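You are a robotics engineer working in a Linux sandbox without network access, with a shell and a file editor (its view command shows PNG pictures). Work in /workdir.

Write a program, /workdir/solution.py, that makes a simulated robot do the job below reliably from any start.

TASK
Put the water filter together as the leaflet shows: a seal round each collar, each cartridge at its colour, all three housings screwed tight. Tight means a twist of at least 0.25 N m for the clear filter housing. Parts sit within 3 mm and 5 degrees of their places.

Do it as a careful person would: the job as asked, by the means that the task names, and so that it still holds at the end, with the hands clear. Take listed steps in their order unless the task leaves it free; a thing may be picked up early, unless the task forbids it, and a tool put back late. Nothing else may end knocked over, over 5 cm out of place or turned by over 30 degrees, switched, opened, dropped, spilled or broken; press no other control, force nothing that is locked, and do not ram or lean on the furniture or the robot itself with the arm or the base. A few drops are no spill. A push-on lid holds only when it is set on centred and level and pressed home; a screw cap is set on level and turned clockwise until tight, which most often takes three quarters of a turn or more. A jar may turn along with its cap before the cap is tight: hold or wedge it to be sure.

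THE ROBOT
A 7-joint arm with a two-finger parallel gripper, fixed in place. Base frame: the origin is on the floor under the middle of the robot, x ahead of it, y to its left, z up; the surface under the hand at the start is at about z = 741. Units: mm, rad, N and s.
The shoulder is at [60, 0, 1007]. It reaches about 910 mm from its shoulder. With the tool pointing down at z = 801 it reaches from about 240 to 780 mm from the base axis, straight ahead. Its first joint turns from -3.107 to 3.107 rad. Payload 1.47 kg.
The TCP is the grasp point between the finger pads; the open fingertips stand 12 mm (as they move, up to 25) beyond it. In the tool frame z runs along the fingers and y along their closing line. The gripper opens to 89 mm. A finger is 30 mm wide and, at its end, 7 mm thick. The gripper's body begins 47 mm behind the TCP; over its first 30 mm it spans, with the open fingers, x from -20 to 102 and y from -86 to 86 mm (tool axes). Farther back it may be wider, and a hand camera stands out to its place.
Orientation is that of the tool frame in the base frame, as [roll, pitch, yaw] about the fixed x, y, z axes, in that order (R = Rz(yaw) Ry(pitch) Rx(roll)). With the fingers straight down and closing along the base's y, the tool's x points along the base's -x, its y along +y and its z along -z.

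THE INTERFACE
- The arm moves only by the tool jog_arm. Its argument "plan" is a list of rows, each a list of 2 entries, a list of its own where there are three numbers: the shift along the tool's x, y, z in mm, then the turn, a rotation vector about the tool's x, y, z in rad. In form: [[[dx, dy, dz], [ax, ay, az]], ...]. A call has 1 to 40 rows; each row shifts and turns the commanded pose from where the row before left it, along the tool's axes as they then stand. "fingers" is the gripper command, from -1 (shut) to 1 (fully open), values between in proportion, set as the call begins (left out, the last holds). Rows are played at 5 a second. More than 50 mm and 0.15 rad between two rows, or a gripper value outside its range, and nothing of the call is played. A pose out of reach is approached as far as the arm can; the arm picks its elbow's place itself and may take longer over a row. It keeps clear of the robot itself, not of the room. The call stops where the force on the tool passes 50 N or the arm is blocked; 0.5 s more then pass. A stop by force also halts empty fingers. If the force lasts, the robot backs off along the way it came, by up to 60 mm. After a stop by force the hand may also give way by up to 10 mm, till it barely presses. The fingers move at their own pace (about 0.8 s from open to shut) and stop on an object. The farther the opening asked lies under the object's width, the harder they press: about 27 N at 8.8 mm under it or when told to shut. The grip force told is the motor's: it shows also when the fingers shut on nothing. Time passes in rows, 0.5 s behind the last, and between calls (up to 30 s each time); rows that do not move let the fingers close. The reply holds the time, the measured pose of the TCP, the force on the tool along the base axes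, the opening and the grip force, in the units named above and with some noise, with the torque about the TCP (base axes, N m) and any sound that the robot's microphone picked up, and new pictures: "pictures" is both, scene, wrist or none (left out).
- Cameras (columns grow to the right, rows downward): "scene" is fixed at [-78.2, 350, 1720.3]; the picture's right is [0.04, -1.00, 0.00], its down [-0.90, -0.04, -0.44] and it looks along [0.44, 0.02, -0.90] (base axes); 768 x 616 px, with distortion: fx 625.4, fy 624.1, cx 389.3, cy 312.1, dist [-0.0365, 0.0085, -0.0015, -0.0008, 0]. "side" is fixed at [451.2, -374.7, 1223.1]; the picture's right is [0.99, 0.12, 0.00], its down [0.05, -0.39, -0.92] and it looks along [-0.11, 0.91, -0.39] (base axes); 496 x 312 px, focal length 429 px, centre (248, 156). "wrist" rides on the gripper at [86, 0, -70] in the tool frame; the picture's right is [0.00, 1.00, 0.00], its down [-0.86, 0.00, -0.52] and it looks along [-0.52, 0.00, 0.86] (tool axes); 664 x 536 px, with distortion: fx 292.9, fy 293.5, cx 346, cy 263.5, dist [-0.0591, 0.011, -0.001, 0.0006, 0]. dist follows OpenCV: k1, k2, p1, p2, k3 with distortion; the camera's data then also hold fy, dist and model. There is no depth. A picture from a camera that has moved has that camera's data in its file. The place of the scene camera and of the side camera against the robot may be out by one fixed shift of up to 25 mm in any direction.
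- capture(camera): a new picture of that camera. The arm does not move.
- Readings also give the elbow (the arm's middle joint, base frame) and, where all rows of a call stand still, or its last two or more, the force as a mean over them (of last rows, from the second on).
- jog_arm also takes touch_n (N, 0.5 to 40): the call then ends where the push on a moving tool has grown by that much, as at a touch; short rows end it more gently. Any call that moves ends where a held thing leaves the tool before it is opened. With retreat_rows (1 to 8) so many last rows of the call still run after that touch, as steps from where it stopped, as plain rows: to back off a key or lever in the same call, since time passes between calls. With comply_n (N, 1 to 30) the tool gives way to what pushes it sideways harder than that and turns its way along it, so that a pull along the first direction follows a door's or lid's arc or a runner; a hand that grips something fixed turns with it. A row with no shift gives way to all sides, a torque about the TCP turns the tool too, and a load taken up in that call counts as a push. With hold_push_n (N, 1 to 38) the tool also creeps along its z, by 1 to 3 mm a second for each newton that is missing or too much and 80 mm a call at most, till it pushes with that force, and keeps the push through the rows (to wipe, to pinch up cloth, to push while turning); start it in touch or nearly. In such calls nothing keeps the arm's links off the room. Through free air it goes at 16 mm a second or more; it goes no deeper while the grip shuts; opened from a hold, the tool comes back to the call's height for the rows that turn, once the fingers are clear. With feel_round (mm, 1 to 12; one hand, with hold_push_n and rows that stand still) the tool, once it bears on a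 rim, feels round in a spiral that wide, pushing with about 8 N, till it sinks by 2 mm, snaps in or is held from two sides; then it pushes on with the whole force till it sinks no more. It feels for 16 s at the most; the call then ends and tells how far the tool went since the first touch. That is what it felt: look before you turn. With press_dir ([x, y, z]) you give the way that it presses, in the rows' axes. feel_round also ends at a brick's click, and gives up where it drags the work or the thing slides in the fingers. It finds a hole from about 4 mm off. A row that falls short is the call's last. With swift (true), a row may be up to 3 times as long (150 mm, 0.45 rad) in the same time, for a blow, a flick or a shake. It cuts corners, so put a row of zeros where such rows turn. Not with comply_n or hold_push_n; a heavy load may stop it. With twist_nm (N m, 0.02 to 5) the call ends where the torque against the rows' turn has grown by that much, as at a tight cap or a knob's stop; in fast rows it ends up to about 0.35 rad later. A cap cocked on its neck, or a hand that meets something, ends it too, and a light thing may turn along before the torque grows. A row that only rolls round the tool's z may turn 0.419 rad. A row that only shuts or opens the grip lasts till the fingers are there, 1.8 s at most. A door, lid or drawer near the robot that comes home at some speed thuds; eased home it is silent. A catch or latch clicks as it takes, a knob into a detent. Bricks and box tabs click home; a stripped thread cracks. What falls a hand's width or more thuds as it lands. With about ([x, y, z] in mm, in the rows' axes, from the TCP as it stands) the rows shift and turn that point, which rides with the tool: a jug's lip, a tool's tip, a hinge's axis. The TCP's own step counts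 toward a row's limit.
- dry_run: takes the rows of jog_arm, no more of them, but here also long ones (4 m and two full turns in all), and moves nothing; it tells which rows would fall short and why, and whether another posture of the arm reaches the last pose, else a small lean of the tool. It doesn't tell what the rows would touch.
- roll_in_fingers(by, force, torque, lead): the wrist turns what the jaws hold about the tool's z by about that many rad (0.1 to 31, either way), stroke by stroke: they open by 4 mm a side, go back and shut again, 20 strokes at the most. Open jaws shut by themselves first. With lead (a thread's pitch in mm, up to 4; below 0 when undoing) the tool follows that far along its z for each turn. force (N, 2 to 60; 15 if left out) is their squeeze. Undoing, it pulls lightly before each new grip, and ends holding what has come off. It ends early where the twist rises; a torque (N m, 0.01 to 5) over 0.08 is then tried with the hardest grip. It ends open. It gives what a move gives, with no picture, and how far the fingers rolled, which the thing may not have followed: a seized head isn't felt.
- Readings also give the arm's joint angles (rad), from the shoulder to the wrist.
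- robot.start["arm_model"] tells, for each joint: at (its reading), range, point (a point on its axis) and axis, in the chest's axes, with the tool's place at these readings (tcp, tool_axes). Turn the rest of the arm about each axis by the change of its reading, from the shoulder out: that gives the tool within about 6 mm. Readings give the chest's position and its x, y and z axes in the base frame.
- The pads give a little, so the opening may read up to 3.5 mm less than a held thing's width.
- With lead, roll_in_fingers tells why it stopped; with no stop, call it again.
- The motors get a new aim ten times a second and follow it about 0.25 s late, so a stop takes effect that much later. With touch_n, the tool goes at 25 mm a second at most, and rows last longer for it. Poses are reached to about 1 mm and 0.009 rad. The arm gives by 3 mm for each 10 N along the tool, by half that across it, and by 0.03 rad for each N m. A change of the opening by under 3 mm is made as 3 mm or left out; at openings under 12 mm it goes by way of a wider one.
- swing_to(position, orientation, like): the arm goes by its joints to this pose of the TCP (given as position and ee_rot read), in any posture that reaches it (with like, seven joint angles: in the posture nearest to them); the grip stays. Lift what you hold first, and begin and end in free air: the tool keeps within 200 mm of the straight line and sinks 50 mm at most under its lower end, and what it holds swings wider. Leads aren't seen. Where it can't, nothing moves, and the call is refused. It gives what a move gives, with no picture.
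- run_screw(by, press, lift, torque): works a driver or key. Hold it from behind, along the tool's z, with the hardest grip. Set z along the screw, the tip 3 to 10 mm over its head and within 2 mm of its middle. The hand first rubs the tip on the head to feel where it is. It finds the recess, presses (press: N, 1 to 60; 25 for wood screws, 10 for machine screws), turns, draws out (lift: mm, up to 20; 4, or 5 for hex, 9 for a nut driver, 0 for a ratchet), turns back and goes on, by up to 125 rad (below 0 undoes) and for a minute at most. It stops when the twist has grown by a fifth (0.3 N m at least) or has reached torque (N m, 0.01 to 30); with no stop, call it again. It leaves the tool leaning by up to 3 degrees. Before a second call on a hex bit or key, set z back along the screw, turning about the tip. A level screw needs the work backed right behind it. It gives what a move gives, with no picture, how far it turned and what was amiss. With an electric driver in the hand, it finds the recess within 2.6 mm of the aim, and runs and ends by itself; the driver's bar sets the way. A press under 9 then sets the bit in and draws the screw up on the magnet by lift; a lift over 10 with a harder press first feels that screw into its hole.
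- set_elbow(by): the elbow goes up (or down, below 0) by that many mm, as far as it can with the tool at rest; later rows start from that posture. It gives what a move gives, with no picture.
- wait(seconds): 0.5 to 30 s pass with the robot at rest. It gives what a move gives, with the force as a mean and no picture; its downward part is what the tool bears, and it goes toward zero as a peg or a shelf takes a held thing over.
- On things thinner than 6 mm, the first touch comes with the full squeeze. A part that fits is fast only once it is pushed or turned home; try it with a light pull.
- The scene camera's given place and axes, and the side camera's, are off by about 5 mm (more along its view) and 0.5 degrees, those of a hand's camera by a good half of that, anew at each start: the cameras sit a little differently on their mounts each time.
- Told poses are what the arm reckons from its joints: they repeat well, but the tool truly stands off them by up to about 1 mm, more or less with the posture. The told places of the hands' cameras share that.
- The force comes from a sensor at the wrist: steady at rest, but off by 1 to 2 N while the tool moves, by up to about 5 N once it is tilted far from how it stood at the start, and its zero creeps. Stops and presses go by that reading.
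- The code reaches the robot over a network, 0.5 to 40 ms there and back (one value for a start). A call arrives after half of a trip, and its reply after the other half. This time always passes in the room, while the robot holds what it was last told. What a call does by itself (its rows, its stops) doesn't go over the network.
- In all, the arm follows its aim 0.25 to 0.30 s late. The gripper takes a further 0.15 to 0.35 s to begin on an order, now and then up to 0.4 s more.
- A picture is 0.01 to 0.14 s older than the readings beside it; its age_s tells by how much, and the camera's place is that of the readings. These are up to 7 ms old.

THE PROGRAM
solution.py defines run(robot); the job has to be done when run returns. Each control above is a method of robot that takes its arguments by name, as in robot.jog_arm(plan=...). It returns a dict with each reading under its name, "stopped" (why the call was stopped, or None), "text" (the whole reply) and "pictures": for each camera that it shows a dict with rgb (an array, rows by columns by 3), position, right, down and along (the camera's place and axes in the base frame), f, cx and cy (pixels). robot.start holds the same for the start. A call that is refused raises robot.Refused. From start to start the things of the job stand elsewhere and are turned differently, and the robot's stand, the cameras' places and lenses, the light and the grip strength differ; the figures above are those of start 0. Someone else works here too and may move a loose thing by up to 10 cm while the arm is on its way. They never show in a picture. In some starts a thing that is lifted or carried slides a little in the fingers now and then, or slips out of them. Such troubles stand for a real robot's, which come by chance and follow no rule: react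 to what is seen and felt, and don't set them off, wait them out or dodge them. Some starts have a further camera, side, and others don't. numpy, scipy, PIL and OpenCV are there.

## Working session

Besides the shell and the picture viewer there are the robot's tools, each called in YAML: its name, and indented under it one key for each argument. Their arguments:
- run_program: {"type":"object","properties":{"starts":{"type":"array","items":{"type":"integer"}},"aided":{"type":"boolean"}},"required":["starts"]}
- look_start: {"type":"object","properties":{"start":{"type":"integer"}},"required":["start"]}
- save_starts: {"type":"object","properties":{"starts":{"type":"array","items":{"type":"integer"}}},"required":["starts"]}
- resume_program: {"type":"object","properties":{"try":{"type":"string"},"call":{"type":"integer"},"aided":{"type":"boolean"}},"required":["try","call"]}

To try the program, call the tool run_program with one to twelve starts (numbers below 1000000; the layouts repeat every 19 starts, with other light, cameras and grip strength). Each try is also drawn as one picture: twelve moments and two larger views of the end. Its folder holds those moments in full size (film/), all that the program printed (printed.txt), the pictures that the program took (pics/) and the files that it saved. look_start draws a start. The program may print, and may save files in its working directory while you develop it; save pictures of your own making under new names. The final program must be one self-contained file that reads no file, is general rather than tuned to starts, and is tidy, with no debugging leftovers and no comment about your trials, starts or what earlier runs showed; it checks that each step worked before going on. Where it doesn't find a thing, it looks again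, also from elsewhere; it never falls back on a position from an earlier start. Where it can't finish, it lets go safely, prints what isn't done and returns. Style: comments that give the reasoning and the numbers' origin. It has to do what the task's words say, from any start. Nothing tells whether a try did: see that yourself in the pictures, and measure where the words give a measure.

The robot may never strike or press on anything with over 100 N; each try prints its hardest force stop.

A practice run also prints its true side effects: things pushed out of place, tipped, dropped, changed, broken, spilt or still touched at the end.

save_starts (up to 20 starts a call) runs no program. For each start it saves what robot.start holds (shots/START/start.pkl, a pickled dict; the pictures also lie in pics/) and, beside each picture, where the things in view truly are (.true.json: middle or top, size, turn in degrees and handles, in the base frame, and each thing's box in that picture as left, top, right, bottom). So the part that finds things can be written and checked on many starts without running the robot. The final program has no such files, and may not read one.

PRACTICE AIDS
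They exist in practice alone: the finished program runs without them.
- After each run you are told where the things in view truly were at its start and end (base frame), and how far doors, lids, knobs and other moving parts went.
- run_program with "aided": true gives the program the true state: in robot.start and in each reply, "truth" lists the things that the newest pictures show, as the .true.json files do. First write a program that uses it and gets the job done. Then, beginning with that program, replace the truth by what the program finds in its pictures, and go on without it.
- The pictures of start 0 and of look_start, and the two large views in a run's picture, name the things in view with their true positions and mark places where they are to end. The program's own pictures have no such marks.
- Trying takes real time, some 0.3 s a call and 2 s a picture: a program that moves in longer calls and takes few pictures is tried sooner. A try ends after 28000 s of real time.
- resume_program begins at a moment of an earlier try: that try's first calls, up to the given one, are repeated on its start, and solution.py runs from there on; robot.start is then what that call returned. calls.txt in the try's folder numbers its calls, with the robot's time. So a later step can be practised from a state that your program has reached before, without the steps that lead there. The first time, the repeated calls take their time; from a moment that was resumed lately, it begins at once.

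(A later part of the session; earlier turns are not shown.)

```bash
cd /workdir && cat build.sh && wc -l src/*.py && cat src/a_head.py src/b_arm.py
```

```text
cd /workdir; cat src/[a-e]_*.py > final.py; if [ "$1" = final ]; then cp final.py solution.py; else cat final.py src/z_log.py > solution.py; fi; python3 -c "import solution"; python3 -m pyflakes final.py 2>/dev/null; true
  244 src/a_head.py
  292 src/b_arm.py
  193 src/c_view.py
  357 src/d_parts.py
  587 src/e_job.py
   47 src/y_aid.py
   62 src/z_log.py
 1782 total
"""Put the water filter together: three seals, then three cartridges, then three housings.

The hand camera finds everything. The three spigots of the filter base serve as its
calibration target, which also gives the height of the table. Each part is looked for afresh
before it is taken, and each collar is looked at again after a part has gone onto it.

Units are mm, rad, N and N m. Positions are in the robot's base frame unless said otherwise.
"""
from contextlib import suppress
from dataclasses import dataclass, replace
from itertools import product

import cv2
import numpy as np
from scipy.optimize import least_squares
from scipy.spatial.transform import Rotation

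# ---------------------------------------------------------------------------------------------
# The kit, as measured. Heights count from the table.
# ---------------------------------------------------------------------------------------------
TABLE_GUESS = 741.0         # from the robot's description; only starts the search for the base
DECK = 38.0                 # top of the filter base, on which seals and cartridges sit
DECK_ENDS = (-134.0, 164.0)  # inlet end and tap end, from the middle collar
DECK_HALF_WIDTH = 51.5
COLLAR_PITCH = 85.0
COLLAR_RADIUS = 23.5
COLLAR_TOP = 53.0
SPIGOT_TOP = 60.0
TAP_TOP = 126.0
COLOURS = ('white', 'black', 'orange')  # from inlet to tap, as leaflet and labels have it

SEAL_RADIUS = 27.0          # to the middle of its cord
SEAL_CORD = 4.0
REST_TOP = 12.0             # the wooden bar on which the seals come

CARTRIDGE_LENGTH, CARTRIDGE_RADIUS = 110.0, 19.4
BORE_RADIUS = 8.1           # the hole through a cartridge

HOUSING_LENGTH, HOUSING_RADIUS = 139.0, 29.0
CAP_HEIGHT = 16.0           # the blue hexagon on top of a housing
CAP_FLATS = 34.2
CAP_RADIUS = CAP_FLATS / np.sqrt(3)
THREAD_START = 50.0         # height of a housing's mouth when it is set on the collar
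THREAD_END = DECK + SEAL_CORD  # and when it has been screwed down onto its seal

LEAFLET_WIDTH, LEAFLET_DEPTH, LEAFLET_TOP = 420.0, 193.0, 265.0
LEAFLET_LEAN = np.radians(35)

UP = np.array([0.0, 0.0, 1.0])


class Trouble(Exception):
    """A step did not go as planned; the caller looks again and tries anew."""


# ---------------------------------------------------------------------------------------------
# Geometry. All helpers take single values as well as arrays of them.
# ---------------------------------------------------------------------------------------------
def norm(v):
    return np.linalg.norm(v, axis=-1)


def unit(v):
    return v / np.maximum(norm(v), 1e-9)[..., None]


def dot(a, b):
    return np.sum(a * b, axis=-1)


def level(v):
    return v * np.array([1.0, 1.0, 0.0])


def heading(angle):
    return np.stack([np.cos(angle), np.sin(angle), np.zeros_like(angle, dtype=float)], axis=-1)


def bearing(v):
    return np.arctan2(v[..., 1], v[..., 0])


def wrap(angle, period=2 * np.pi):
    return (angle + period / 2) % period - period / 2


def turns(count):
    """So many angles, evenly spread round the circle."""
    return np.arange(count) * 2 * np.pi / count


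def rotation(axis, angle=1.0):
    return Rotation.from_rotvec(axis * np.asarray(angle)[..., None]).as_matrix()


def rotvec(R):
    return Rotation.from_matrix(R).as_rotvec()


def shortest_turn(a, b):
    """The least rotation that takes direction a to direction b."""
    axis = np.cross(a, b)
    return rotation(unit(axis), np.arctan2(norm(axis), dot(a, b)))


def pointing_down(angle):
    """Tool axes with the fingers straight down and the camera's side (x) at this bearing."""
    x = heading(angle)
    return np.stack([x, np.cross(-UP, x), np.broadcast_to(-UP, x.shape)], axis=-1)


def across_axis(axis):
    """Two directions square to an axis and to each other; the first of them is level."""
    first = np.cross(UP, axis)
    first = unit(np.where(norm(first)[..., None] < 1e-6, [1.0, 0.0, 0.0], first))
    return first, np.cross(axis, first)


def combinations(*choices):
    """Every combination of the choices, as one array for each of them."""
    return np.array(list(product(*choices)), dtype=float).T


def outside_by(*excess):
    """Signed distance to a convex body, from how far a point lies beyond each of its faces."""
    excess = np.stack(excess, axis=-1)
    return norm(np.maximum(excess, 0)) + np.minimum(excess.max(axis=-1), 0)


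# ---------------------------------------------------------------------------------------------
# The things on the table. Each tells its distance from given points, for the planner.
# ---------------------------------------------------------------------------------------------
def name_of(kind):
    return f'{kind} cartridge' if kind in COLOURS else kind


@dataclass(eq=False)
class Part:
    kind: str               # 'seal', 'housing', the colour of a cartridge, or the base's 'deck'
    centre: np.ndarray
    axis: np.ndarray        # towards the end that is to be on top
    corner: float = 0.0     # how it is turned about that axis; for a housing, where a corner points
    score: float = 1.0      # how well the pictures bore it out

    @property
    def name(self):
        return name_of(self.kind)

    @property
    def radius(self):
        return {'seal': SEAL_RADIUS + SEAL_CORD / 2, 'housing': HOUSING_RADIUS}.get(self.kind, CARTRIDGE_RADIUS)

    @property
    def length(self):
        return {'seal': SEAL_CORD, 'housing': HOUSING_LENGTH}.get(self.kind, CARTRIDGE_LENGTH)

    @property
    def top(self):
        return self.centre + self.axis * self.length / 2

    @property
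    def foot(self):
        return self.centre - self.axis * self.length / 2

    @property
    def lying(self):
        return abs(self.axis[2]) < 0.5

    @property
    def tilt(self):
        return np.arccos(min(1.0, abs(self.axis[2])))

    def moved(self, p, R):
        """The part, given in a frame at p with axes R, in the frame above."""
        return replace(self, centre=p + R @ self.centre, axis=R @ self.axis)

    def seen_from(self, p, R):
        return self.moved(-R.T @ p, R.T)

    def surface(self):
        a, b = across_axis(self.axis)
        angle, height = combinations(turns(10), np.linspace(-0.5, 0.5, 5) * self.length)[..., None]
        return self.centre + height * self.axis + self.radius * (np.cos(angle) * a + np.sin(angle) * b)

    def distance(self, points):
        offset = points - self.centre
        along = offset @ self.axis
        return outside_by(abs(along) - self.length / 2,
                          norm(offset - along[..., None] * self.axis) - self.radius)


@dataclass(eq=False)
class Base:
    centre: np.ndarray      # on the table, under the middle collar
    angle: float            # bearing from the inlet to the tap

    @property
    def axes(self):
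        return rotation(UP, self.angle)

    def collar(self, index, height=0.0):
        return self.centre + heading(self.angle) * (index - 1) * COLLAR_PITCH + UP * height

    def nearest_collar(self, point):
        """Its index, and the level way from its axis to the point."""
        index = int(np.clip(round((point - self.centre) @ heading(self.angle) / COLLAR_PITCH) + 1, 0, 2))
        return index, level(point - self.collar(index))

    def seated(self, index, kind):
        """A part as it is to sit on a collar."""
        part = Part(kind, self.collar(index, THREAD_END if kind == 'housing' else DECK), UP)
        return replace(part, centre=part.top)

    def distance(self, points):
        x, y, z = np.moveaxis((points - self.centre) @ self.axes, -1, 0)
        deck = outside_by(DECK_ENDS[0] - x, x - DECK_ENDS[1], abs(y) - DECK_HALF_WIDTH, z - DECK)
        # The tap rises 146 mm along and 28 mm across, and arcs out to 198 mm.
        tap = outside_by(abs(x - 170) - 35, abs(y - 28) - 12, z - TAP_TOP)
        off_axis = np.hypot(np.minimum(abs(x), abs(abs(x) - COLLAR_PITCH)), y)
        collars = outside_by(off_axis - COLLAR_RADIUS, z - COLLAR_TOP)
        spigots = outside_by(off_axis - BORE_RADIUS, z - SPIGOT_TOP)
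        return np.min([deck, tap, collars, spigots], axis=0)


@dataclass(eq=False)
class Leaflet:
    foot: np.ndarray        # middle of its front edge on the table
    angle: float            # bearing in which it leans back
    width: float

    def distance(self, points):
        x, y, z = np.moveaxis((points - self.foot) @ rotation(UP, self.angle), -1, 0)
        return outside_by(z * np.sin(LEAFLET_LEAN) - x * np.cos(LEAFLET_LEAN), x - LEAFLET_DEPTH,
                          abs(y) - self.width / 2, z - LEAFLET_TOP)


@dataclass(eq=False)
class Table:
    z: float

    def distance(self, points):
        return points[..., 2] - self.z


# ---------------------------------------------------------------------------------------------
# The arm
# ---------------------------------------------------------------------------------------------
FULL_OPENING = 89.0
STILL = [[0, 0, 0], [0, 0, 0]]


def finger_reach(opening):
    """How far the fingertips stand beyond the TCP; they swing forward as they close."""
    return np.interp(opening, [24, 38, 50, 58, 66, 75, 89], [25.5, 24, 22.6, 20.8, 19, 17.3, 12])


def hand_points(opening):
    """Points on fingers, gripper body and camera, in the tool frame."""
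    points = []
    # A finger is 30 mm wide; it is 7 mm thick at its end and swells towards the knuckle.
    for (back, thick), x, side in product([(0, 7), (12, 9), (24, 13), (36, 20), (48, 32), (60, 41)],
                                          [-15, 0, 15], [-1, 1]):
        points += [[x, side * (opening / 2 + y), finger_reach(opening) - back] for y in (0, thick)]
    points += product([-20, 0, 20], [-40, -20, 0, 20, 40], [-47])
    points += product([-38, 0, 38], [-55, -28, 0, 28, 55], [-77, -110])
    camera = [(102, -58), (84, -69), (66, -80), (116, -80), (80, -104), (58, -110)]
    points += [[x, y, z] for (x, z), y in product(camera, [-22, 0, 22])]
    return np.array(points, dtype=float)


class Kinematics:
    """The arm's model from robot.start, worked for many postures at once."""

    LEVER = 300.0           # mm that weigh as much as one radian

    def __init__(self, start):
        model = start['arm_model']
        chest, axes = np.array(start['chest position']), np.array(start['chest axes'])
        self.at = np.array(model['at'])
        self.low, self.high = np.array(model['range']).T
        self.points = np.array(model['point']) @ axes + chest
        self.axes = unit(np.array(model['axis']) @ axes)
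        self.tcp = np.array(start['position'])
        self.tool = Rotation.from_euler('xyz', start['ee_rot']).as_matrix()
        self.shoulder = self.points[0]

    def forward(self, q):
        """TCP, tool axes, and a point and the axis of each joint."""
        steps = rotation((self.axes * (q - self.at)[..., None]).reshape(-1, 3)).reshape(-1, 7, 3, 3)
        R, shift = np.tile(np.eye(3), (len(q), 1, 1)), np.zeros((len(q), 3))
        points, axes = np.empty((2, len(q), 7, 3))
        for j in range(7):
            points[:, j], axes[:, j] = R @ self.points[j] + shift, R @ self.axes[j]
            R = R @ steps[:, j]
            shift = points[:, j] - R @ self.points[j]
        return R @ self.tcp + shift, R @ self.tool, points, axes

    def step(self, q, p, R, elbow_up=False):
        """One damped least-squares step towards the poses, and the error before it in mm."""
        tcp, tool, points, axes = self.forward(q)
        error = np.hstack([(p - tcp) / self.LEVER, rotvec(R @ tool.transpose(0, 2, 1))])
        effect = np.concatenate([np.cross(axes, tcp[:, None] - points) / self.LEVER, axes], axis=2)
        if elbow_up:
            effect[:, 2] = 0
        normal = effect.transpose(0, 2, 1) @ effect + 3e-4 * np.eye(6)
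        change = (effect @ np.linalg.solve(normal, error[..., None]))[..., 0]
        return q + change / np.maximum(1, abs(change).max(axis=1) / 0.5)[:, None], norm(error) * self.LEVER

    def solve(self, p, R):
        """Postures with the elbow up for these poses, and how awkward each is (inf: no good)."""
        q = np.tile([0.0, 0.3, 0.0, 1.7, 0.0, 1.1, 0.0], (len(p), 1))
        q[:, 0] = bearing(p - 150 * R[:, :, 2] - self.shoulder)
        tool = self.forward(q)[1]
        tool = shortest_turn(tool[:, :, 2], R[:, :, 2]) @ tool
        q[:, 6] = np.arctan2(dot(R[:, :, 0], tool[:, :, 1]), dot(R[:, :, 0], tool[:, :, 0]))
        for _ in range(16):
            q, error = self.step(q, p, R, elbow_up=True)
        q[:, 6] = wrap(q[:, 6])
        slack = self.slack(q)
        return q, np.where((error < 1) & (slack.min(axis=1) > 0), np.exp(-slack / 0.25).sum(axis=1), np.inf)

    def slack(self, q):
        """Room (rad) to the joints' ends and to the three postures in which the arm locks up:
        elbow straight, wrist straight, and wrist over the shoulder."""
        ends = np.minimum(q - self.low, self.high - q).min(axis=1)
        wrist = norm(level(self.forward(q)[2][:, 5] - self.shoulder))
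        return np.column_stack([ends - 0.2, q[:, 3] - 0.55, q[:, 5] - 0.35, (wrist - 190) / self.LEVER])

    def follow(self, q, poses):
        """The postures along a path as jog_arm takes it, by the least joint motion; None if it can't."""
        q, postures = q[None], []
        for p, R in poses:
            before = q
            for _ in range(3):
                q, error = self.step(q, p, R)
            if error[0] > 1 or abs(q - before).max() > 0.4 or np.any((q < self.low + 0.06) | (q > self.high - 0.06)):
                return None
            postures.append(q[0])
        return np.array(postures)


def line(start, end, step=40.0, turn=0.12):
    """Poses at even steps from one pose (left out) to another."""
    shift, twist = end[0] - start[0], rotvec(end[1] @ start[1].T)
    count = int(max(1, np.ceil(norm(shift) / step), np.ceil(norm(twist) / turn)))
    return [(start[0] + shift * f, rotation(twist, f) @ start[1]) for f in np.arange(1, count + 1) / count]


class Arm:
    """Moves the tool by poses in the base frame and keeps it, and what it holds, off known things."""

    def __init__(self, robot):
        self.robot = robot
        self.kinematics = Kinematics(robot.start)
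        self.held = None        # the Part in the fingers, in the tool frame
        self.least_width = 0.0  # the opening under which that part must be gone
        self.lost = None        # a part that left the fingers, where it did so
        self.read(robot.start)
        self.aim = self.pose    # the commanded pose, from which the rows of jog_arm count

    def read(self, reply):
        self.reply = reply
        self.p = np.array(reply['position'], dtype=float)
        self.R = Rotation.from_euler('xyz', reply['ee_rot']).as_matrix()
        self.q = np.array(reply['joint angles'])
        self.opening = reply['grip_width']

    @property
    def pose(self):
        return self.p, self.R

    def outward(self, point):
        return unit(level(point - self.kinematics.shoulder))

    def jog(self, rows, **options):
        self.read(self.robot.jog_arm(plan=rows, **options))
        return self.reply['stopped']

    def check_hold(self):
        if self.held and self.opening < self.least_width:
            self.lost, self.held, self.aim = self.held.moved(*self.pose), None, self.pose
            raise Trouble(f'the {self.lost.name} left the fingers')

    def play(self, poses, **options):
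        """Go through the poses. Returns whether something stopped the arm."""
        for first in range(0, len(poses), 40):
            rows = []
            for p, R in poses[first:first + 40]:
                back = self.aim[1].T
                rows.append([(back @ (p - self.aim[0])).tolist(), rotvec(back @ R).tolist()])
                self.aim = (p, R)
            stopped = self.jog(rows, **options)
            # Poses are reached to about 1 mm and 0.01 rad; far more means that a row fell short.
            short = norm(self.p - self.aim[0]) > 5 or norm(rotvec(self.R.T @ self.aim[1])) > 0.05
            if stopped or short:
                self.aim = self.pose
            self.check_hold()
            if stopped:
                return True
            if short:
                raise Trouble('the arm fell short of its aim')
        return False

    def move(self, p, R=None, step=20.0):
        """A straight move through free air."""
        if self.play(line(self.aim, (p, self.aim[1] if R is None else R), step)):
            raise Trouble(f'the arm was stopped: {self.reply["stopped"]}')

    def feel(self, p, R=None, force=4.0, step=4.0):
        """A slow straight move that ends at a touch. Returns whether it touched."""
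        return self.play(line(self.aim, (p, self.aim[1] if R is None else R), step), touch_n=force)

    def trim(self, point, target):
        """Bring a point of the tool frame onto a target, as nearly as the servos allow."""
        for _ in range(3):
            error = target - (self.p + self.R @ point)
            if norm(level(error)) < 0.5 and abs(error[2]) < 2:
                break
            self.move(self.aim[0] + error * (1.0 if norm(error) > 2 else 0.7))

    def set_opening(self, opening):
        self.jog([STILL] * 2, fingers=float(np.clip(2 * opening / FULL_OPENING - 1, -1, 1)))

    def take(self, part, width, tolerance):
        """Shut the fingers on a part and check by the opening that it is between them."""
        self.set_opening(0)
        if abs(self.opening - width) > tolerance:
            raise Trouble(f'the fingers shut to {self.opening} mm on the {part.name}, not to {width} mm')
        self.held, self.least_width = part.seen_from(*self.pose), width - tolerance

    def release(self, opening):
        self.held = None
        self.set_opening(opening)

    # Planning ---------------------------------------------------------------------------------
    def gaps(self, p, R, q, opening, things, held=None):
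        """Least distance from hand, wrist and held part to each thing: poses by things."""
        local = hand_points(opening)
        if held:
            local = np.vstack([local, held.surface()])
        joints = self.kinematics.forward(q)[2]
        # Flange, wrist and forearm are taken as balls of 60 mm radius.
        balls = np.stack([joints[:, 6], joints[:, 6] - 90 * R[:, :, 2], joints[:, 5],
                          0.7 * joints[:, 5] + 0.3 * joints[:, 3]], axis=1)
        points = p[:, None] + local @ R.transpose(0, 2, 1)
        return np.column_stack([np.minimum(thing.distance(points).min(axis=1),
                                           thing.distance(balls).min(axis=1) - 60) for thing in things])

    def rank(self, stations, cost, opening, things):
        """Order the ways of doing something, best first, leaving out those that can't be done.

        Each station is a pair of arrays, positions and tool axes, with one entry for each way.
        """
        cost = np.array(cost, dtype=float)
        for p, R in stations:
            ways = np.flatnonzero(np.isfinite(cost))
            if len(ways):
                q, awkward = self.kinematics.solve(p[ways], R[ways])
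                gaps = self.gaps(p[ways], R[ways], q, opening, things)
                crowded = np.where(gaps.min(axis=1) > 0.5, 4 * np.exp(-np.maximum(gaps, 0) / 10).sum(axis=1), np.inf)
                cost[ways] += awkward / len(stations) + crowded
        return [way for way in np.argsort(cost) if np.isfinite(cost[way])]

    def routes(self, goal):
        """Paths to a pose: the direct one, then ever higher ones, also drawn in towards the shoulder."""
        kinematics = self.kinematics
        for rise, radius in product([None, 0, 50, 100, 150, 220, 300], [np.inf, 620, 520, 420]):
            corners = []
            for p, R in (self.aim, goal):
                if rise is not None:
                    p = level(p) + UP * (max(self.aim[0][2], goal[0][2]) + rise)
                    p = p - self.outward(p) * max(0, norm(level(p - kinematics.shoulder)) - radius)
                corners.append((p, R))
            if rise is None and np.isfinite(radius):
                continue
            up = line(self.aim, corners[0], 25)
            postures = kinematics.follow(self.q, up)
            last, awkward = kinematics.solve(corners[1][0][None], corners[1][1][None])
            if postures is None or np.isinf(awkward[0]):
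                continue
            # The tool turns as it does when the joints go evenly from one posture to the other.
            # That way round, the last joint never has to pass its end stop.
            first, shift = postures[-1], corners[1][0] - corners[0][0]
            count = int(max(2, norm(shift) / (22 if self.held else 40), abs(last - first).max() / 0.1))
            shares = np.arange(1, count) / count
            tools = kinematics.forward(first + shares[:, None] * (last - first))[1]
            path = up
            for pose in [*zip(corners[0][0] + shares[:, None] * shift, tools), corners[1]]:
                path += line(path[-1], pose, 48, 0.14)
            yield path + line(corners[1], goal, 25)

    def travel(self, goal, things, then=()):
        """Go to a pose by a clear path from which the poses in `then` can be reached as well.

        Returns False, without having moved, if there is none.
        """
        onward = [goal]
        for pose in then:
            onward += line(onward[-1], pose)
        for path in self.routes(goal):
            postures = self.kinematics.follow(self.q, path + onward)
            if postures is None:
                continue
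            p, R = (np.array(column) for column in zip(self.aim, *path))
            gaps = self.gaps(p, R, np.vstack([self.q, postures[:len(path)]]), self.opening, things, self.held)
            # Keep 25 mm from everything, or as much as the two ends of the path have.
            if np.all(gaps.min(axis=0) > np.minimum(25, np.minimum(gaps[0], gaps[-1]) - 1.5)):
                if self.play(path):
                    raise Trouble(f'the arm was stopped: {self.reply["stopped"]}')
                return True
        return False

    def go_best(self, stations, cost, opening, things, passed=()):
        """Travel to the first station of the best way, and return that way's number (None: no way).

        The things in `passed` are kept clear of on the journey only: the hand is to work on them.
        """
        for way in self.rank(stations, cost, opening, things)[:12]:
            poses = [(p[way], R[way]) for p, R in stations]
            if self.travel(poses[0], [*things, *passed], poses[1:]):
                return way
        return None

    def raise_elbow(self):
        """Jogging lets the elbow wander sideways; swing it back up. The tool must be in free air."""
        q, awkward = self.kinematics.solve(self.aim[0][None], self.aim[1][None])
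        if abs(self.q[2]) < 0.65 or np.isinf(awkward[0]):
            return
        try:
            self.read(self.robot.swing_to(position=self.aim[0].tolist(), like=q[0].tolist(),
                                          orientation=Rotation.from_matrix(self.aim[1]).as_euler('xyz').tolist()))
        except self.robot.Refused:
            return
        self.aim = self.pose
```

```bash
cd /workdir && cat src/e_job.py | head -420
```

```text
# ---------------------------------------------------------------------------------------------
# The job
# ---------------------------------------------------------------------------------------------
TIGHT = 0.42    # N m at the wrist: the 0.25 asked for, and a margin for the sensor and for friction
# The TCP over a housing's mouth when the fingers have its hexagon, their tips just off its shoulder.
CAP_GRIP = HOUSING_LENGTH - CAP_HEIGHT + finger_reach(CAP_FLATS) + 1
CAP_OPENING = 54.0  # clears the hexagon's corners (39.5 mm) by 7 mm a side


class Job:
    def __init__(self, robot):
        self.robot = robot
        self.arm = Arm(robot)
        self.mount = np.zeros(6)
        self.white = np.ones(3)
        self.table = Table(TABLE_GUESS)
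        self.base = self.leaflet = self.clutter = None
        self.views = []         # the last two pictures of the table
        self.loose = []         # parts seen lying about
        self.fitted = {}        # (collar, kind): the part seen there
        self.tight = set()      # collars whose housing was felt to be tight
        self.on_table = []      # points known to be on the table, as things were seen resting there
        self.bad_grasps = []    # poses that did not work, so that the next try is another

    def things(self, *without):
        known = [self.table, self.base, self.leaflet, self.clutter, *self.loose, *self.fitted.values()]
        return [thing for thing in known if thing is not None and thing not in without]

    # Looking ----------------------------------------------------------------------------------
    def picture(self):
        picture = self.robot.capture(camera='wrist')['pictures']['wrist']
        return View(picture, self.mount, self.white, self.base, holding=self.arm.held is not None)

    def view_of(self, target, distance, aside=0.0, spin=0.0, floor=200.0):
        """Picture a point from about straight above, or from `aside` rad to the left of that.

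        With no spin, the picture's top is away from the robot. The TCP stays `floor` over the table.
        """
        arm = self.arm
        if arm.opening < FULL_OPENING - 3:
            arm.set_opening(FULL_OPENING)
        out = arm.outward(target)
        lean, turn, farther = combinations(np.radians(np.arange(-50, 41, 10)), np.radians([0, -25, 25, -50, 50]),
                                           [0, 50, 100, 160])
        # The middle of the picture's free part lies 15 degrees off the tool's z, seen from the
        # camera's place in the tool frame.
        sight = np.array([-np.sin(np.radians(15)), 0, np.cos(np.radians(15))])
        R = (rotation(np.cross(out, UP), lean) @ rotation(out, -aside)
             @ pointing_down(bearing(out) + spin + turn) @ shortest_turn(sight, UP))
        p = target - R @ np.array([85.0, 0.0, -70.0]) - (distance + farther)[:, None] * (R @ sight)
        cost = 2 * lean ** 2 + 2 * abs(turn) + farther / 100
        cost[p[:, 2] < self.table.z + floor] = np.inf
        if arm.go_best([(p, R)], cost, FULL_OPENING, self.things()) is None:
            raise Trouble('the camera cannot be brought to where it should look')
        return self.picture()

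    def stereo(self, target, distance=400.0, floor=200.0):
        """Two pictures of a place, 25 degrees apart, the nearer one first."""
        side = np.sign(np.cross(self.arm.outward(target), self.arm.p - target)[2]) or 1
        return [self.view_of(target, distance, aside, floor=floor) for aside in (0.22 * side, -0.22 * side)]

    def rise(self):
        """Take the hand up to where nothing on the table reaches, and put the elbow up."""
        arm = self.arm
        out = arm.outward(arm.p)
        radius, turn = combinations([400, 460, 520], turns(12))
        p = level(arm.kinematics.shoulder) + radius[:, None] * out + UP * (self.table.z + LEAFLET_TOP + 110)
        R = pointing_down(bearing(out) + turn)
        arm.go_best([(p, R)], 0.3 * abs(wrap(turn)) + radius / 200, arm.opening, self.things())
        arm.raise_elbow()

    def find_base(self):
        """Find the filter base and the leaflet, and calibrate the camera."""
        self.rise()
        # The scene camera is set up to watch the work, so the search begins where it points.
        scene = self.robot.start['pictures']['scene']
        p, along = np.array(scene['position']), np.array(scene['along'])
        first = p + along * (TABLE_GUESS - p[2]) / along[2]
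        shoulder = level(self.arm.kinematics.shoulder) + UP * TABLE_GUESS
        for turn, radius in product([0, 0.5, -0.5, 1.0, -1.0, 1.5, -1.5], [600, 450]):
            target = shoulder + radius * heading(bearing(first - shoulder) + turn)
            try:
                views = self.stereo(target, 460, floor=LEAFLET_TOP + 70)
                base, _ = calibrate(views, spot_base(views, target), self.mount, 9)
                break
            except Trouble as trouble:
                print(f'Looking elsewhere: {trouble}.')
        else:
            raise Trouble('the filter base was not found')
        self.base, self.table, self.white = base, Table(base.centre[2]), white_of(views, base)
        for turn in (0, 1.2, -1.2):
            behind = base.centre + 130 * heading(bearing(self.arm.outward(base.centre)) + turn) + 60 * UP
            views += self.stereo(behind, 420, floor=LEAFLET_TOP + 70)
            self.leaflet = spot_leaflet(views, self.table.z)
            if self.leaflet:
                break
        # Turning the camera about the vertical tells an error of its mount from one of the base's place.
        for spin, distance, aside in [(1.5, 300, 0.0), (0.7, 200, 0.3), (-0.7, 200, -0.3), (-1.5, 300, 0.0), (-2.5, 220, 0.0)]:
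            views.append(self.view_of(base.collar(1, SPIGOT_TOP), distance, aside, spin, floor=165))
        self.base, self.mount = calibrate(views, base, self.mount, 10)
        self.base, self.mount = calibrate(views, self.base, self.mount, 3)
        self.table, self.clutter = Table(self.base.centre[2]), Clutter(self.base.centre)
        self.on_table += [self.base.centre + self.base.axes @ [x, y, 0]
                          for x, y in product(DECK_ENDS, [-DECK_HALF_WIDTH, DECK_HALF_WIDTH])]

    def follow_base(self, views):
        """Take note if the filter base has been moved, with all that is on it. Returns whether it has."""
        moved = spot_moved_base(views, self.base)
        if moved:
            print('The filter base has been moved.')
            self.base = moved
            self.fitted = {place: moved.seated(*place) for place in self.fitted}
            for view in views:
                view.base = moved
        return moved is not None

    def is_fitted(self, part):
        collar, offset = self.base.nearest_collar(part.centre)
        return (collar, part.kind) in self.fitted and norm(offset) < 5

    def look_at(self, place, wanted=None):
        """Bring the loose parts and the map up to date round a place. Returns the parts seen."""
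        middle = level(place) + UP * self.table.z
        views = self.views = self.stereo(middle + 40 * UP)
        found = [part for part in spot_parts(views, middle, [wanted] * (wanted in COLOURS)) if not self.is_fitted(part)]

        def outdated(old):
            return (all(view.shows(old.surface(), 30).all() for view in views) and norm(old.centre - middle) < 220
                    or any(new.kind == old.kind and (new.kind in COLOURS or norm(new.centre - old.centre) < 50)
                           for new in found))

        self.loose = found + [old for old in self.loose if not outdated(old)]
        self.on_table += [part.centre for part in found if part.score > 0.6]
        self.clutter.update(views, [*self.loose, *self.fitted.values()])
        return found

    def places_to_look(self):
        """Places that between them show the table round the base, the nearer ones first."""
        along, across, _ = self.base.axes.T
        if across @ self.arm.outward(self.base.centre) < 0:
            along, across = -along, -across
        return [self.base.centre + a * along + b * across for a, b in
                [(-270, 80), (-230, -130), (230, -150), (270, 40), (0, -180), (0, 80), (-460, -30), (450, -70)]]

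    def survey(self):
        """Look round until all nine parts have been seen, so that the hand can keep off them."""
        for place in self.places_to_look():
            with suppress(Trouble):
                self.look_at(place)
            if len(self.loose) >= 9:
                return

    def find(self, kind):
        """A loose part of this kind, just seen.

        One that slipped is looked for first, then the nearest, which clears the way to the rest.
        """
        def remoteness(part):
            return norm(level(part.centre - self.arm.kinematics.shoulder)) + 300 * part.lying

        lost, self.arm.lost = self.arm.lost, None
        known = [lost] * (lost is not None) + sorted(self.loose, key=remoteness)
        for place in [part.centre for part in known if part.kind == kind] + self.places_to_look():
            with suppress(Trouble):
                for _ in range(2):
                    found = [part for part in self.look_at(place, kind) if part.kind == kind]
                    if not found:
                        break
                    part = min(found, key=lambda part: norm(level(part.centre - place)))
                    if norm(level(part.centre - place)) < 110:
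                        return part
                    place = part.centre     # it is near the pictures' edge: look straight at it
        raise Trouble(f'no loose {name_of(kind)} is to be seen')

    def inspect(self, collar, kind):
        """Look whether a part is on its collar. Returns it as seen, seated or not, or None."""
        views = self.stereo(self.base.seated(collar, kind).top, 260, floor=170)
        if self.follow_base(views):
            views = self.stereo(self.base.seated(collar, kind).top, 260, floor=170)
        seated = self.base.seated(collar, kind)
        part = spot_on_collar(views, seated)
        # A seal caught on the rim leans by 16 degrees or more, and a cartridge on the rim stands
        # 15 mm high. A housing counts as set on from the collar's top downwards.
        rise = COLLAR_TOP - THREAD_END + 5 if kind == 'housing' else 6
        self.fitted.pop((collar, kind), None)
        if (part and part.tilt < np.radians(8) and part.centre[2] - seated.centre[2] < rise
                and norm(level(part.centre - seated.centre)) < (7 if kind == 'housing' else 3.5)):
            self.fitted[collar, kind] = part
            self.loose = [other for other in self.loose if not self.is_fitted(other)]
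        return part

    # Taking hold ------------------------------------------------------------------------------
    def approach(self, part, p, R, cost, opening, back, lift):
        """Choose one of the grasps (p, R), stop `back` mm short of it, and look at the part once more.

        Returns the part and the grasp as that look corrects them, or None if no grasp can be had.
        """
        arm = self.arm
        for bad_p, bad_R in self.bad_grasps:
            cost = cost + 4 * np.exp(-norm(p - bad_p) / 25 - norm(R[:, :, 0] - bad_R[:, 0]))
        stations = [(p - back * R[:, :, 2], R), (p, R), (p + lift * UP, R)]
        way = arm.go_best(stations, cost, opening, self.things(part), passed=[part])
        if way is None:
            return None
        view = self.picture()
        seen = fit_resting([view], part, windows=(8, 6, 4, 3))
        if seen.score < 0.45 or norm(seen.centre - part.centre) > 7:
            raise Trouble(f'the {part.name} is not where it was seen')
        seen = fit_resting([*self.views, view], seen, windows=(3, 3, 2))
        turn = shortest_turn(part.axis, seen.axis) if part.lying else np.eye(3)
        if part.kind == 'housing' and not part.lying:
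            turn = rotation(UP, wrap(seen.corner - part.corner, np.pi / 3))
        grasp = seen.centre + turn @ (p[way] - part.centre), turn @ R[way]
        self.bad_grasps.append(grasp)
        arm.set_opening(opening)
        arm.move(grasp[0] - back * grasp[1][:, 2], grasp[1])
        return seen, *grasp

    def lift(self, part, seen, width):
        self.arm.take(seen, width, 5.5)
        self.bad_grasps.clear()
        self.loose.remove(part)
        self.arm.move(self.arm.aim[0] + 25 * UP, step=8)

    def grasp(self, part, p, R, cost, opening, width, back, lift):
        """Take a cartridge or housing by one of the grasps and lift it. Returns False if none can be had."""
        chosen = self.approach(part, p, R, cost, opening, back, lift)
        if chosen is None:
            return False
        seen, p, _ = chosen
        if self.arm.feel(p, step=5) and norm(self.arm.p - p) > 4:
            raise Trouble(f'the hand met something on its way to the {part.name}')
        self.arm.trim(np.zeros(3), level(p) + UP * self.arm.p[2])
        self.lift(part, seen, width)
        return True

    def pick_seal(self, seal):
        """Pinch the seal's cord, one finger inside the ring and one outside: so it stays round."""
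        arm = self.arm
        angle, side = combinations(turns(24), [-1, 1])
        R = pointing_down(angle)
        spoke = side[:, None] * R[:, :, 1]
        spoke = unit(spoke - UP * (spoke @ seal.axis)[:, None] / seal.axis[2])
        # The flat inner finger meets the ring with its edges, 20 mm from the centre, and the outer
        # one at 29 mm. So the TCP belongs at 24.5 mm, and the opening will read about 8.5 mm.
        p = seal.centre + 24.5 * spoke + UP * (finger_reach(24) + 7)
        chosen = self.approach(seal, p, R, np.zeros(len(p)), 24, 55, 40)
        if chosen is None:
            raise Trouble('the seal is out of reach')
        seen, p, _ = chosen
        if arm.feel(p, step=5):
            raise Trouble('the hand met something on its way to the seal')
        arm.trim(np.zeros(3), p)
        # The cord is only 4 mm thick, so feel for what it lies on and pinch just above that.
        if arm.feel(arm.aim[0] - 14 * UP, force=2, step=1):
            arm.move(arm.aim[0] + 0.8 * UP)
        self.lift(seal, seen, 8.5)

    def pick_standing(self, part, lift):
        """Take a standing part round the top of its body, with the tool leaning if it is far off."""
        angle, lean = combinations(turns(24), np.radians([0, -12, 12, -24, 24, -36, 36, 45]))
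        R = pointing_down(bearing(self.arm.outward(part.centre)) + angle) @ rotation(np.array([0.0, 1.0, 0.0]), lean)
        # Held at its very end, a part swings in the fingers; 15 mm down, the pads' whole length bears.
        p = np.tile(part.top - (15 if part.kind in COLOURS else CAP_HEIGHT + 8) * part.axis, (len(R), 1))
        return self.grasp(part, p, R, 2 * abs(lean), 2 * part.radius + 22, 2 * part.radius, 75, lift)

    @staticmethod
    def cap_grasps(housing):
        """The six ways to take a standing housing by two flats of its hexagon."""
        return np.tile(housing.foot + UP * CAP_GRIP, (6, 1)), pointing_down(housing.corner + turns(6))

    def pick_lying(self, part, leans):
        """Take a lying part round its body, the tool leaning towards its top by one of these angles."""
        lean, shift, roll, flip = combinations(np.radians(leans), [22, 10, -2, -18], np.radians([0, -12, 12]), [0, np.pi])
        R = (rotation(part.axis, roll) @ rotation(np.cross(UP, part.axis), lean)
             @ pointing_down(bearing(part.axis) + flip))
        # The fingertips reach half the radius past the axis: enough to hold, and clear of the table.
        width = 2 * part.radius
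        p = part.centre + shift[:, None] * part.axis - (finger_reach(width) - part.radius / 2) * R[:, :, 2]
        cost = 2 * abs(lean - lean[0]) + 3 * abs(roll) + abs(shift - (22 if min(leans) > 0 else 5)) / 20
        return self.grasp(part, p, R, cost, width + 16, width, 75, 40)

    # Setting down -----------------------------------------------------------------------------
    def free_spots(self, radius):
        """The best places for a part of this footprint, and what speaks against each.

        A table is convex, so whatever lies between things that rest on it is on the table too.
        """
        spots = self.clutter.grid[::8, ::8].reshape(-1, 3)
        room = np.min([self.clutter.room_at(spots)] + [thing.distance(spots + 25 * UP) for thing in
                                                       self.things(self.table, self.clutter)], axis=0) - radius
        spots, room = spots[room > 8], room[room > 8]
        hull = cv2.convexHull(np.float32(self.on_table)[:, :2].copy())
        inside = np.array([cv2.pointPolygonTest(hull, tuple(spot[:2]), True) for spot in spots])
        distance = norm(level(spots - self.arm.kinematics.shoulder))
        cost = (norm(level(spots - self.arm.p)) / 150 + 4 * np.exp(-room / 20) + np.exp(-inside / 25)
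                + abs(distance - 510) / 100)
        # Between these distances from the shoulder the tool can lean either way.
        best = [index for index in np.argsort(cost) if inside[index] > -5 and 330 < distance[index] < 660][:40]
        return spots[best], cost[best]

    def set_down(self, upright):
        """Stand the held part on a free spot of the table, or lay it there with its top towards the robot."""
        arm, held = self.arm, self.arm.held
        spots, spot_cost = self.free_spots(held.radius if upright else 0.4 * held.length)
        if not len(spots):
            raise Trouble(f'there is no room to set the {held.name} down')
        axis = arm.R @ held.axis
        spots, spot_cost, angle = np.repeat(spots, 18, axis=0), np.repeat(spot_cost, 18), np.tile(turns(18), len(spots))
        R = rotation(UP, angle) @ shortest_turn(axis, UP if upright else unit(level(axis))) @ arm.R
        p = spots + UP * (held.length / 2 if upright else held.radius) - R @ held.centre
        cost = spot_cost + 3 * dot(R @ held.axis, arm.outward(spots))
        opening = arm.opening + 18
        away = p - 60 * R[:, :, 2] + 20 * UP
        way = arm.go_best([(p + 35 * UP, R), (p + 5 * UP, R), (away, R)], cost, opening, self.things())
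        if way is None:
            raise Trouble(f'no free spot for the {held.name} is within reach')
        if arm.feel(p[way] + 16 * UP, force=4) or not arm.feel(p[way] - 20 * UP, force=3, step=1.5):
            raise Trouble(f'the {held.name} did not come to rest on the table')
        self.loose.append(held.moved(*arm.pose))
        arm.release(opening)
        arm.move(away[way], step=10)

    def fetch(self, kind):
        """Get a cartridge into the hand by its top, or a housing by its hexagon.

        One that lies is first stood on the table. For that the tool must lean towards the part's
        top, so that it still points downwards once the part is upright. Where the arm does not
        reach so far, the part is first brought nearer.
        """
        for _ in range(4):
            part = self.find(kind)
            if part.lying:
                # A cartridge is the same at both ends, so the nearer one is made its top.
                if kind in COLOURS and part.axis @ self.arm.outward(part.centre) > 0:
                    part.axis = -part.axis
                upright = self.pick_lying(part, [25, 32, 18])
                held = upright or self.pick_lying(part, [0, -12, -24, -32, 12])
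            elif kind in COLOURS:
                if self.pick_standing(part, lift=100):
                    return
                held = upright = False
            else:
                if self.grasp(part, *self.cap_grasps(part), np.zeros(6), CAP_OPENING, CAP_FLATS, 50, 30):
                    return
                held = upright = self.pick_standing(part, lift=50)
            if not held:
                raise Trouble(f'the {part.name} is out of reach')
            self.set_down(upright)
        raise Trouble(f'the {name_of(kind)} does not stay upright')

    # Fitting ----------------------------------------------------------------------------------
    def upright_tool(self, angles):
        """The tool's axes with the held part upright, turned about the vertical by these angles."""
        return rotation(UP, angles) @ shortest_turn(self.arm.R @ self.arm.held.axis, UP) @ self.arm.R

    def carry_to_collar(self, stations, cost, opening, *without):
        """Bring the held part over a collar, and see there whether it has slid or the base has moved."""
        arm = self.arm
        way = arm.go_best(stations, cost, opening, self.things(self.clutter, *without), passed=[self.clutter])
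        if way is None:
            raise Trouble('the collar is out of reach')
        view = self.picture()
        if self.follow_base([view]):
            raise Trouble('the collar is not where it was')
        part = replace(arm.held.moved(*arm.pose), corner=0.0)
        part.corner = np.arctan2(*[arm.R[:, 0] @ direction for direction in across_axis(part.axis)[::-1]])
        arm.held = spot_in_hand(view, part, *arm.pose).seen_from(*arm.pose)
        return way

    def lower_onto(self, collar, start, seat, depth):
        """Lower the held part's foot from one height to `depth` under another, on a collar's axis.

        If it catches above that seat, try a little to the sides, first along the tool's x, where
        the fingers do not centre it.
        """
        arm = self.arm
        x, y = unit(level(arm.R[:, 0])), unit(level(arm.R[:, 1]))
        for aside in (0 * x, 2.5 * x, -2.5 * x, 2.5 * y, -2.5 * y, 5 * x, -5 * x):
            arm.trim(arm.held.foot, self.base.collar(collar, start) + aside)
            arm.feel(arm.aim[0] - (start - seat + depth) * UP, force=3.5, step=2)
            height = arm.held.moved(*arm.pose).foot[2] - self.table.z
            if height < seat:
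                return
            arm.move(arm.aim[0] + max(start - height, 3) * UP, step=5)
            start = max(start, height + 3)
        raise Trouble(f'the {arm.held.name} does not go on')

    def fit_seal(self, collar):
        arm = self.arm
        seal = self.find('seal')
        nearest, offset = self.base.nearest_collar(seal.centre)
        if norm(offset) < 14 and (nearest, 'seal') not in self.fitted:
            return self.centre_seal(seal, nearest, offset)
        self.pick_seal(seal)
        over = self.base.collar(collar, SPIGOT_TOP + 9)
        R = pointing_down(turns(36))
        p = over - R @ arm.held.centre
        self.carry_to_collar([(p + 20 * UP, R), (p, R)], np.zeros(36), 15)
        arm.trim(arm.held.centre, over)
        # The inner finger lands on the collar's rim. Let go there, the seal drops round the collar.
        arm.feel(arm.aim[0] - 19 * UP, force=2, step=1.5)
        arm.release(15)
        arm.move(arm.aim[0] + 50 * UP, step=10)

    def centre_seal(self, seal, collar, offset):
        """Nudge a seal that hangs on a collar's rim to the middle, where it drops: the fingers go
        down on either side of the collar and close to a little under the seal's diameter."""
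        arm = self.arm
        opening, closed = 87.0, 2 * seal.radius - 2
        R = pointing_down(bearing(offset) + turns(2))
        p = np.tile(self.base.collar(collar, DECK + 2 + finger_reach(closed)), (2, 1))
        way = arm.go_best([(p + 50 * UP, R), (p, R)], np.zeros(2), opening, self.things(seal, *self.fitted.values()))
        if way is None or arm.feel(p[way], step=3):
            raise Trouble('the fingers do not get round the seal on the collar')
        for width in (72, closed, 72):
            arm.set_opening(width)
        arm.move(p[way] + 50 * UP, step=10)
        self.inspect(collar, 'seal')
```

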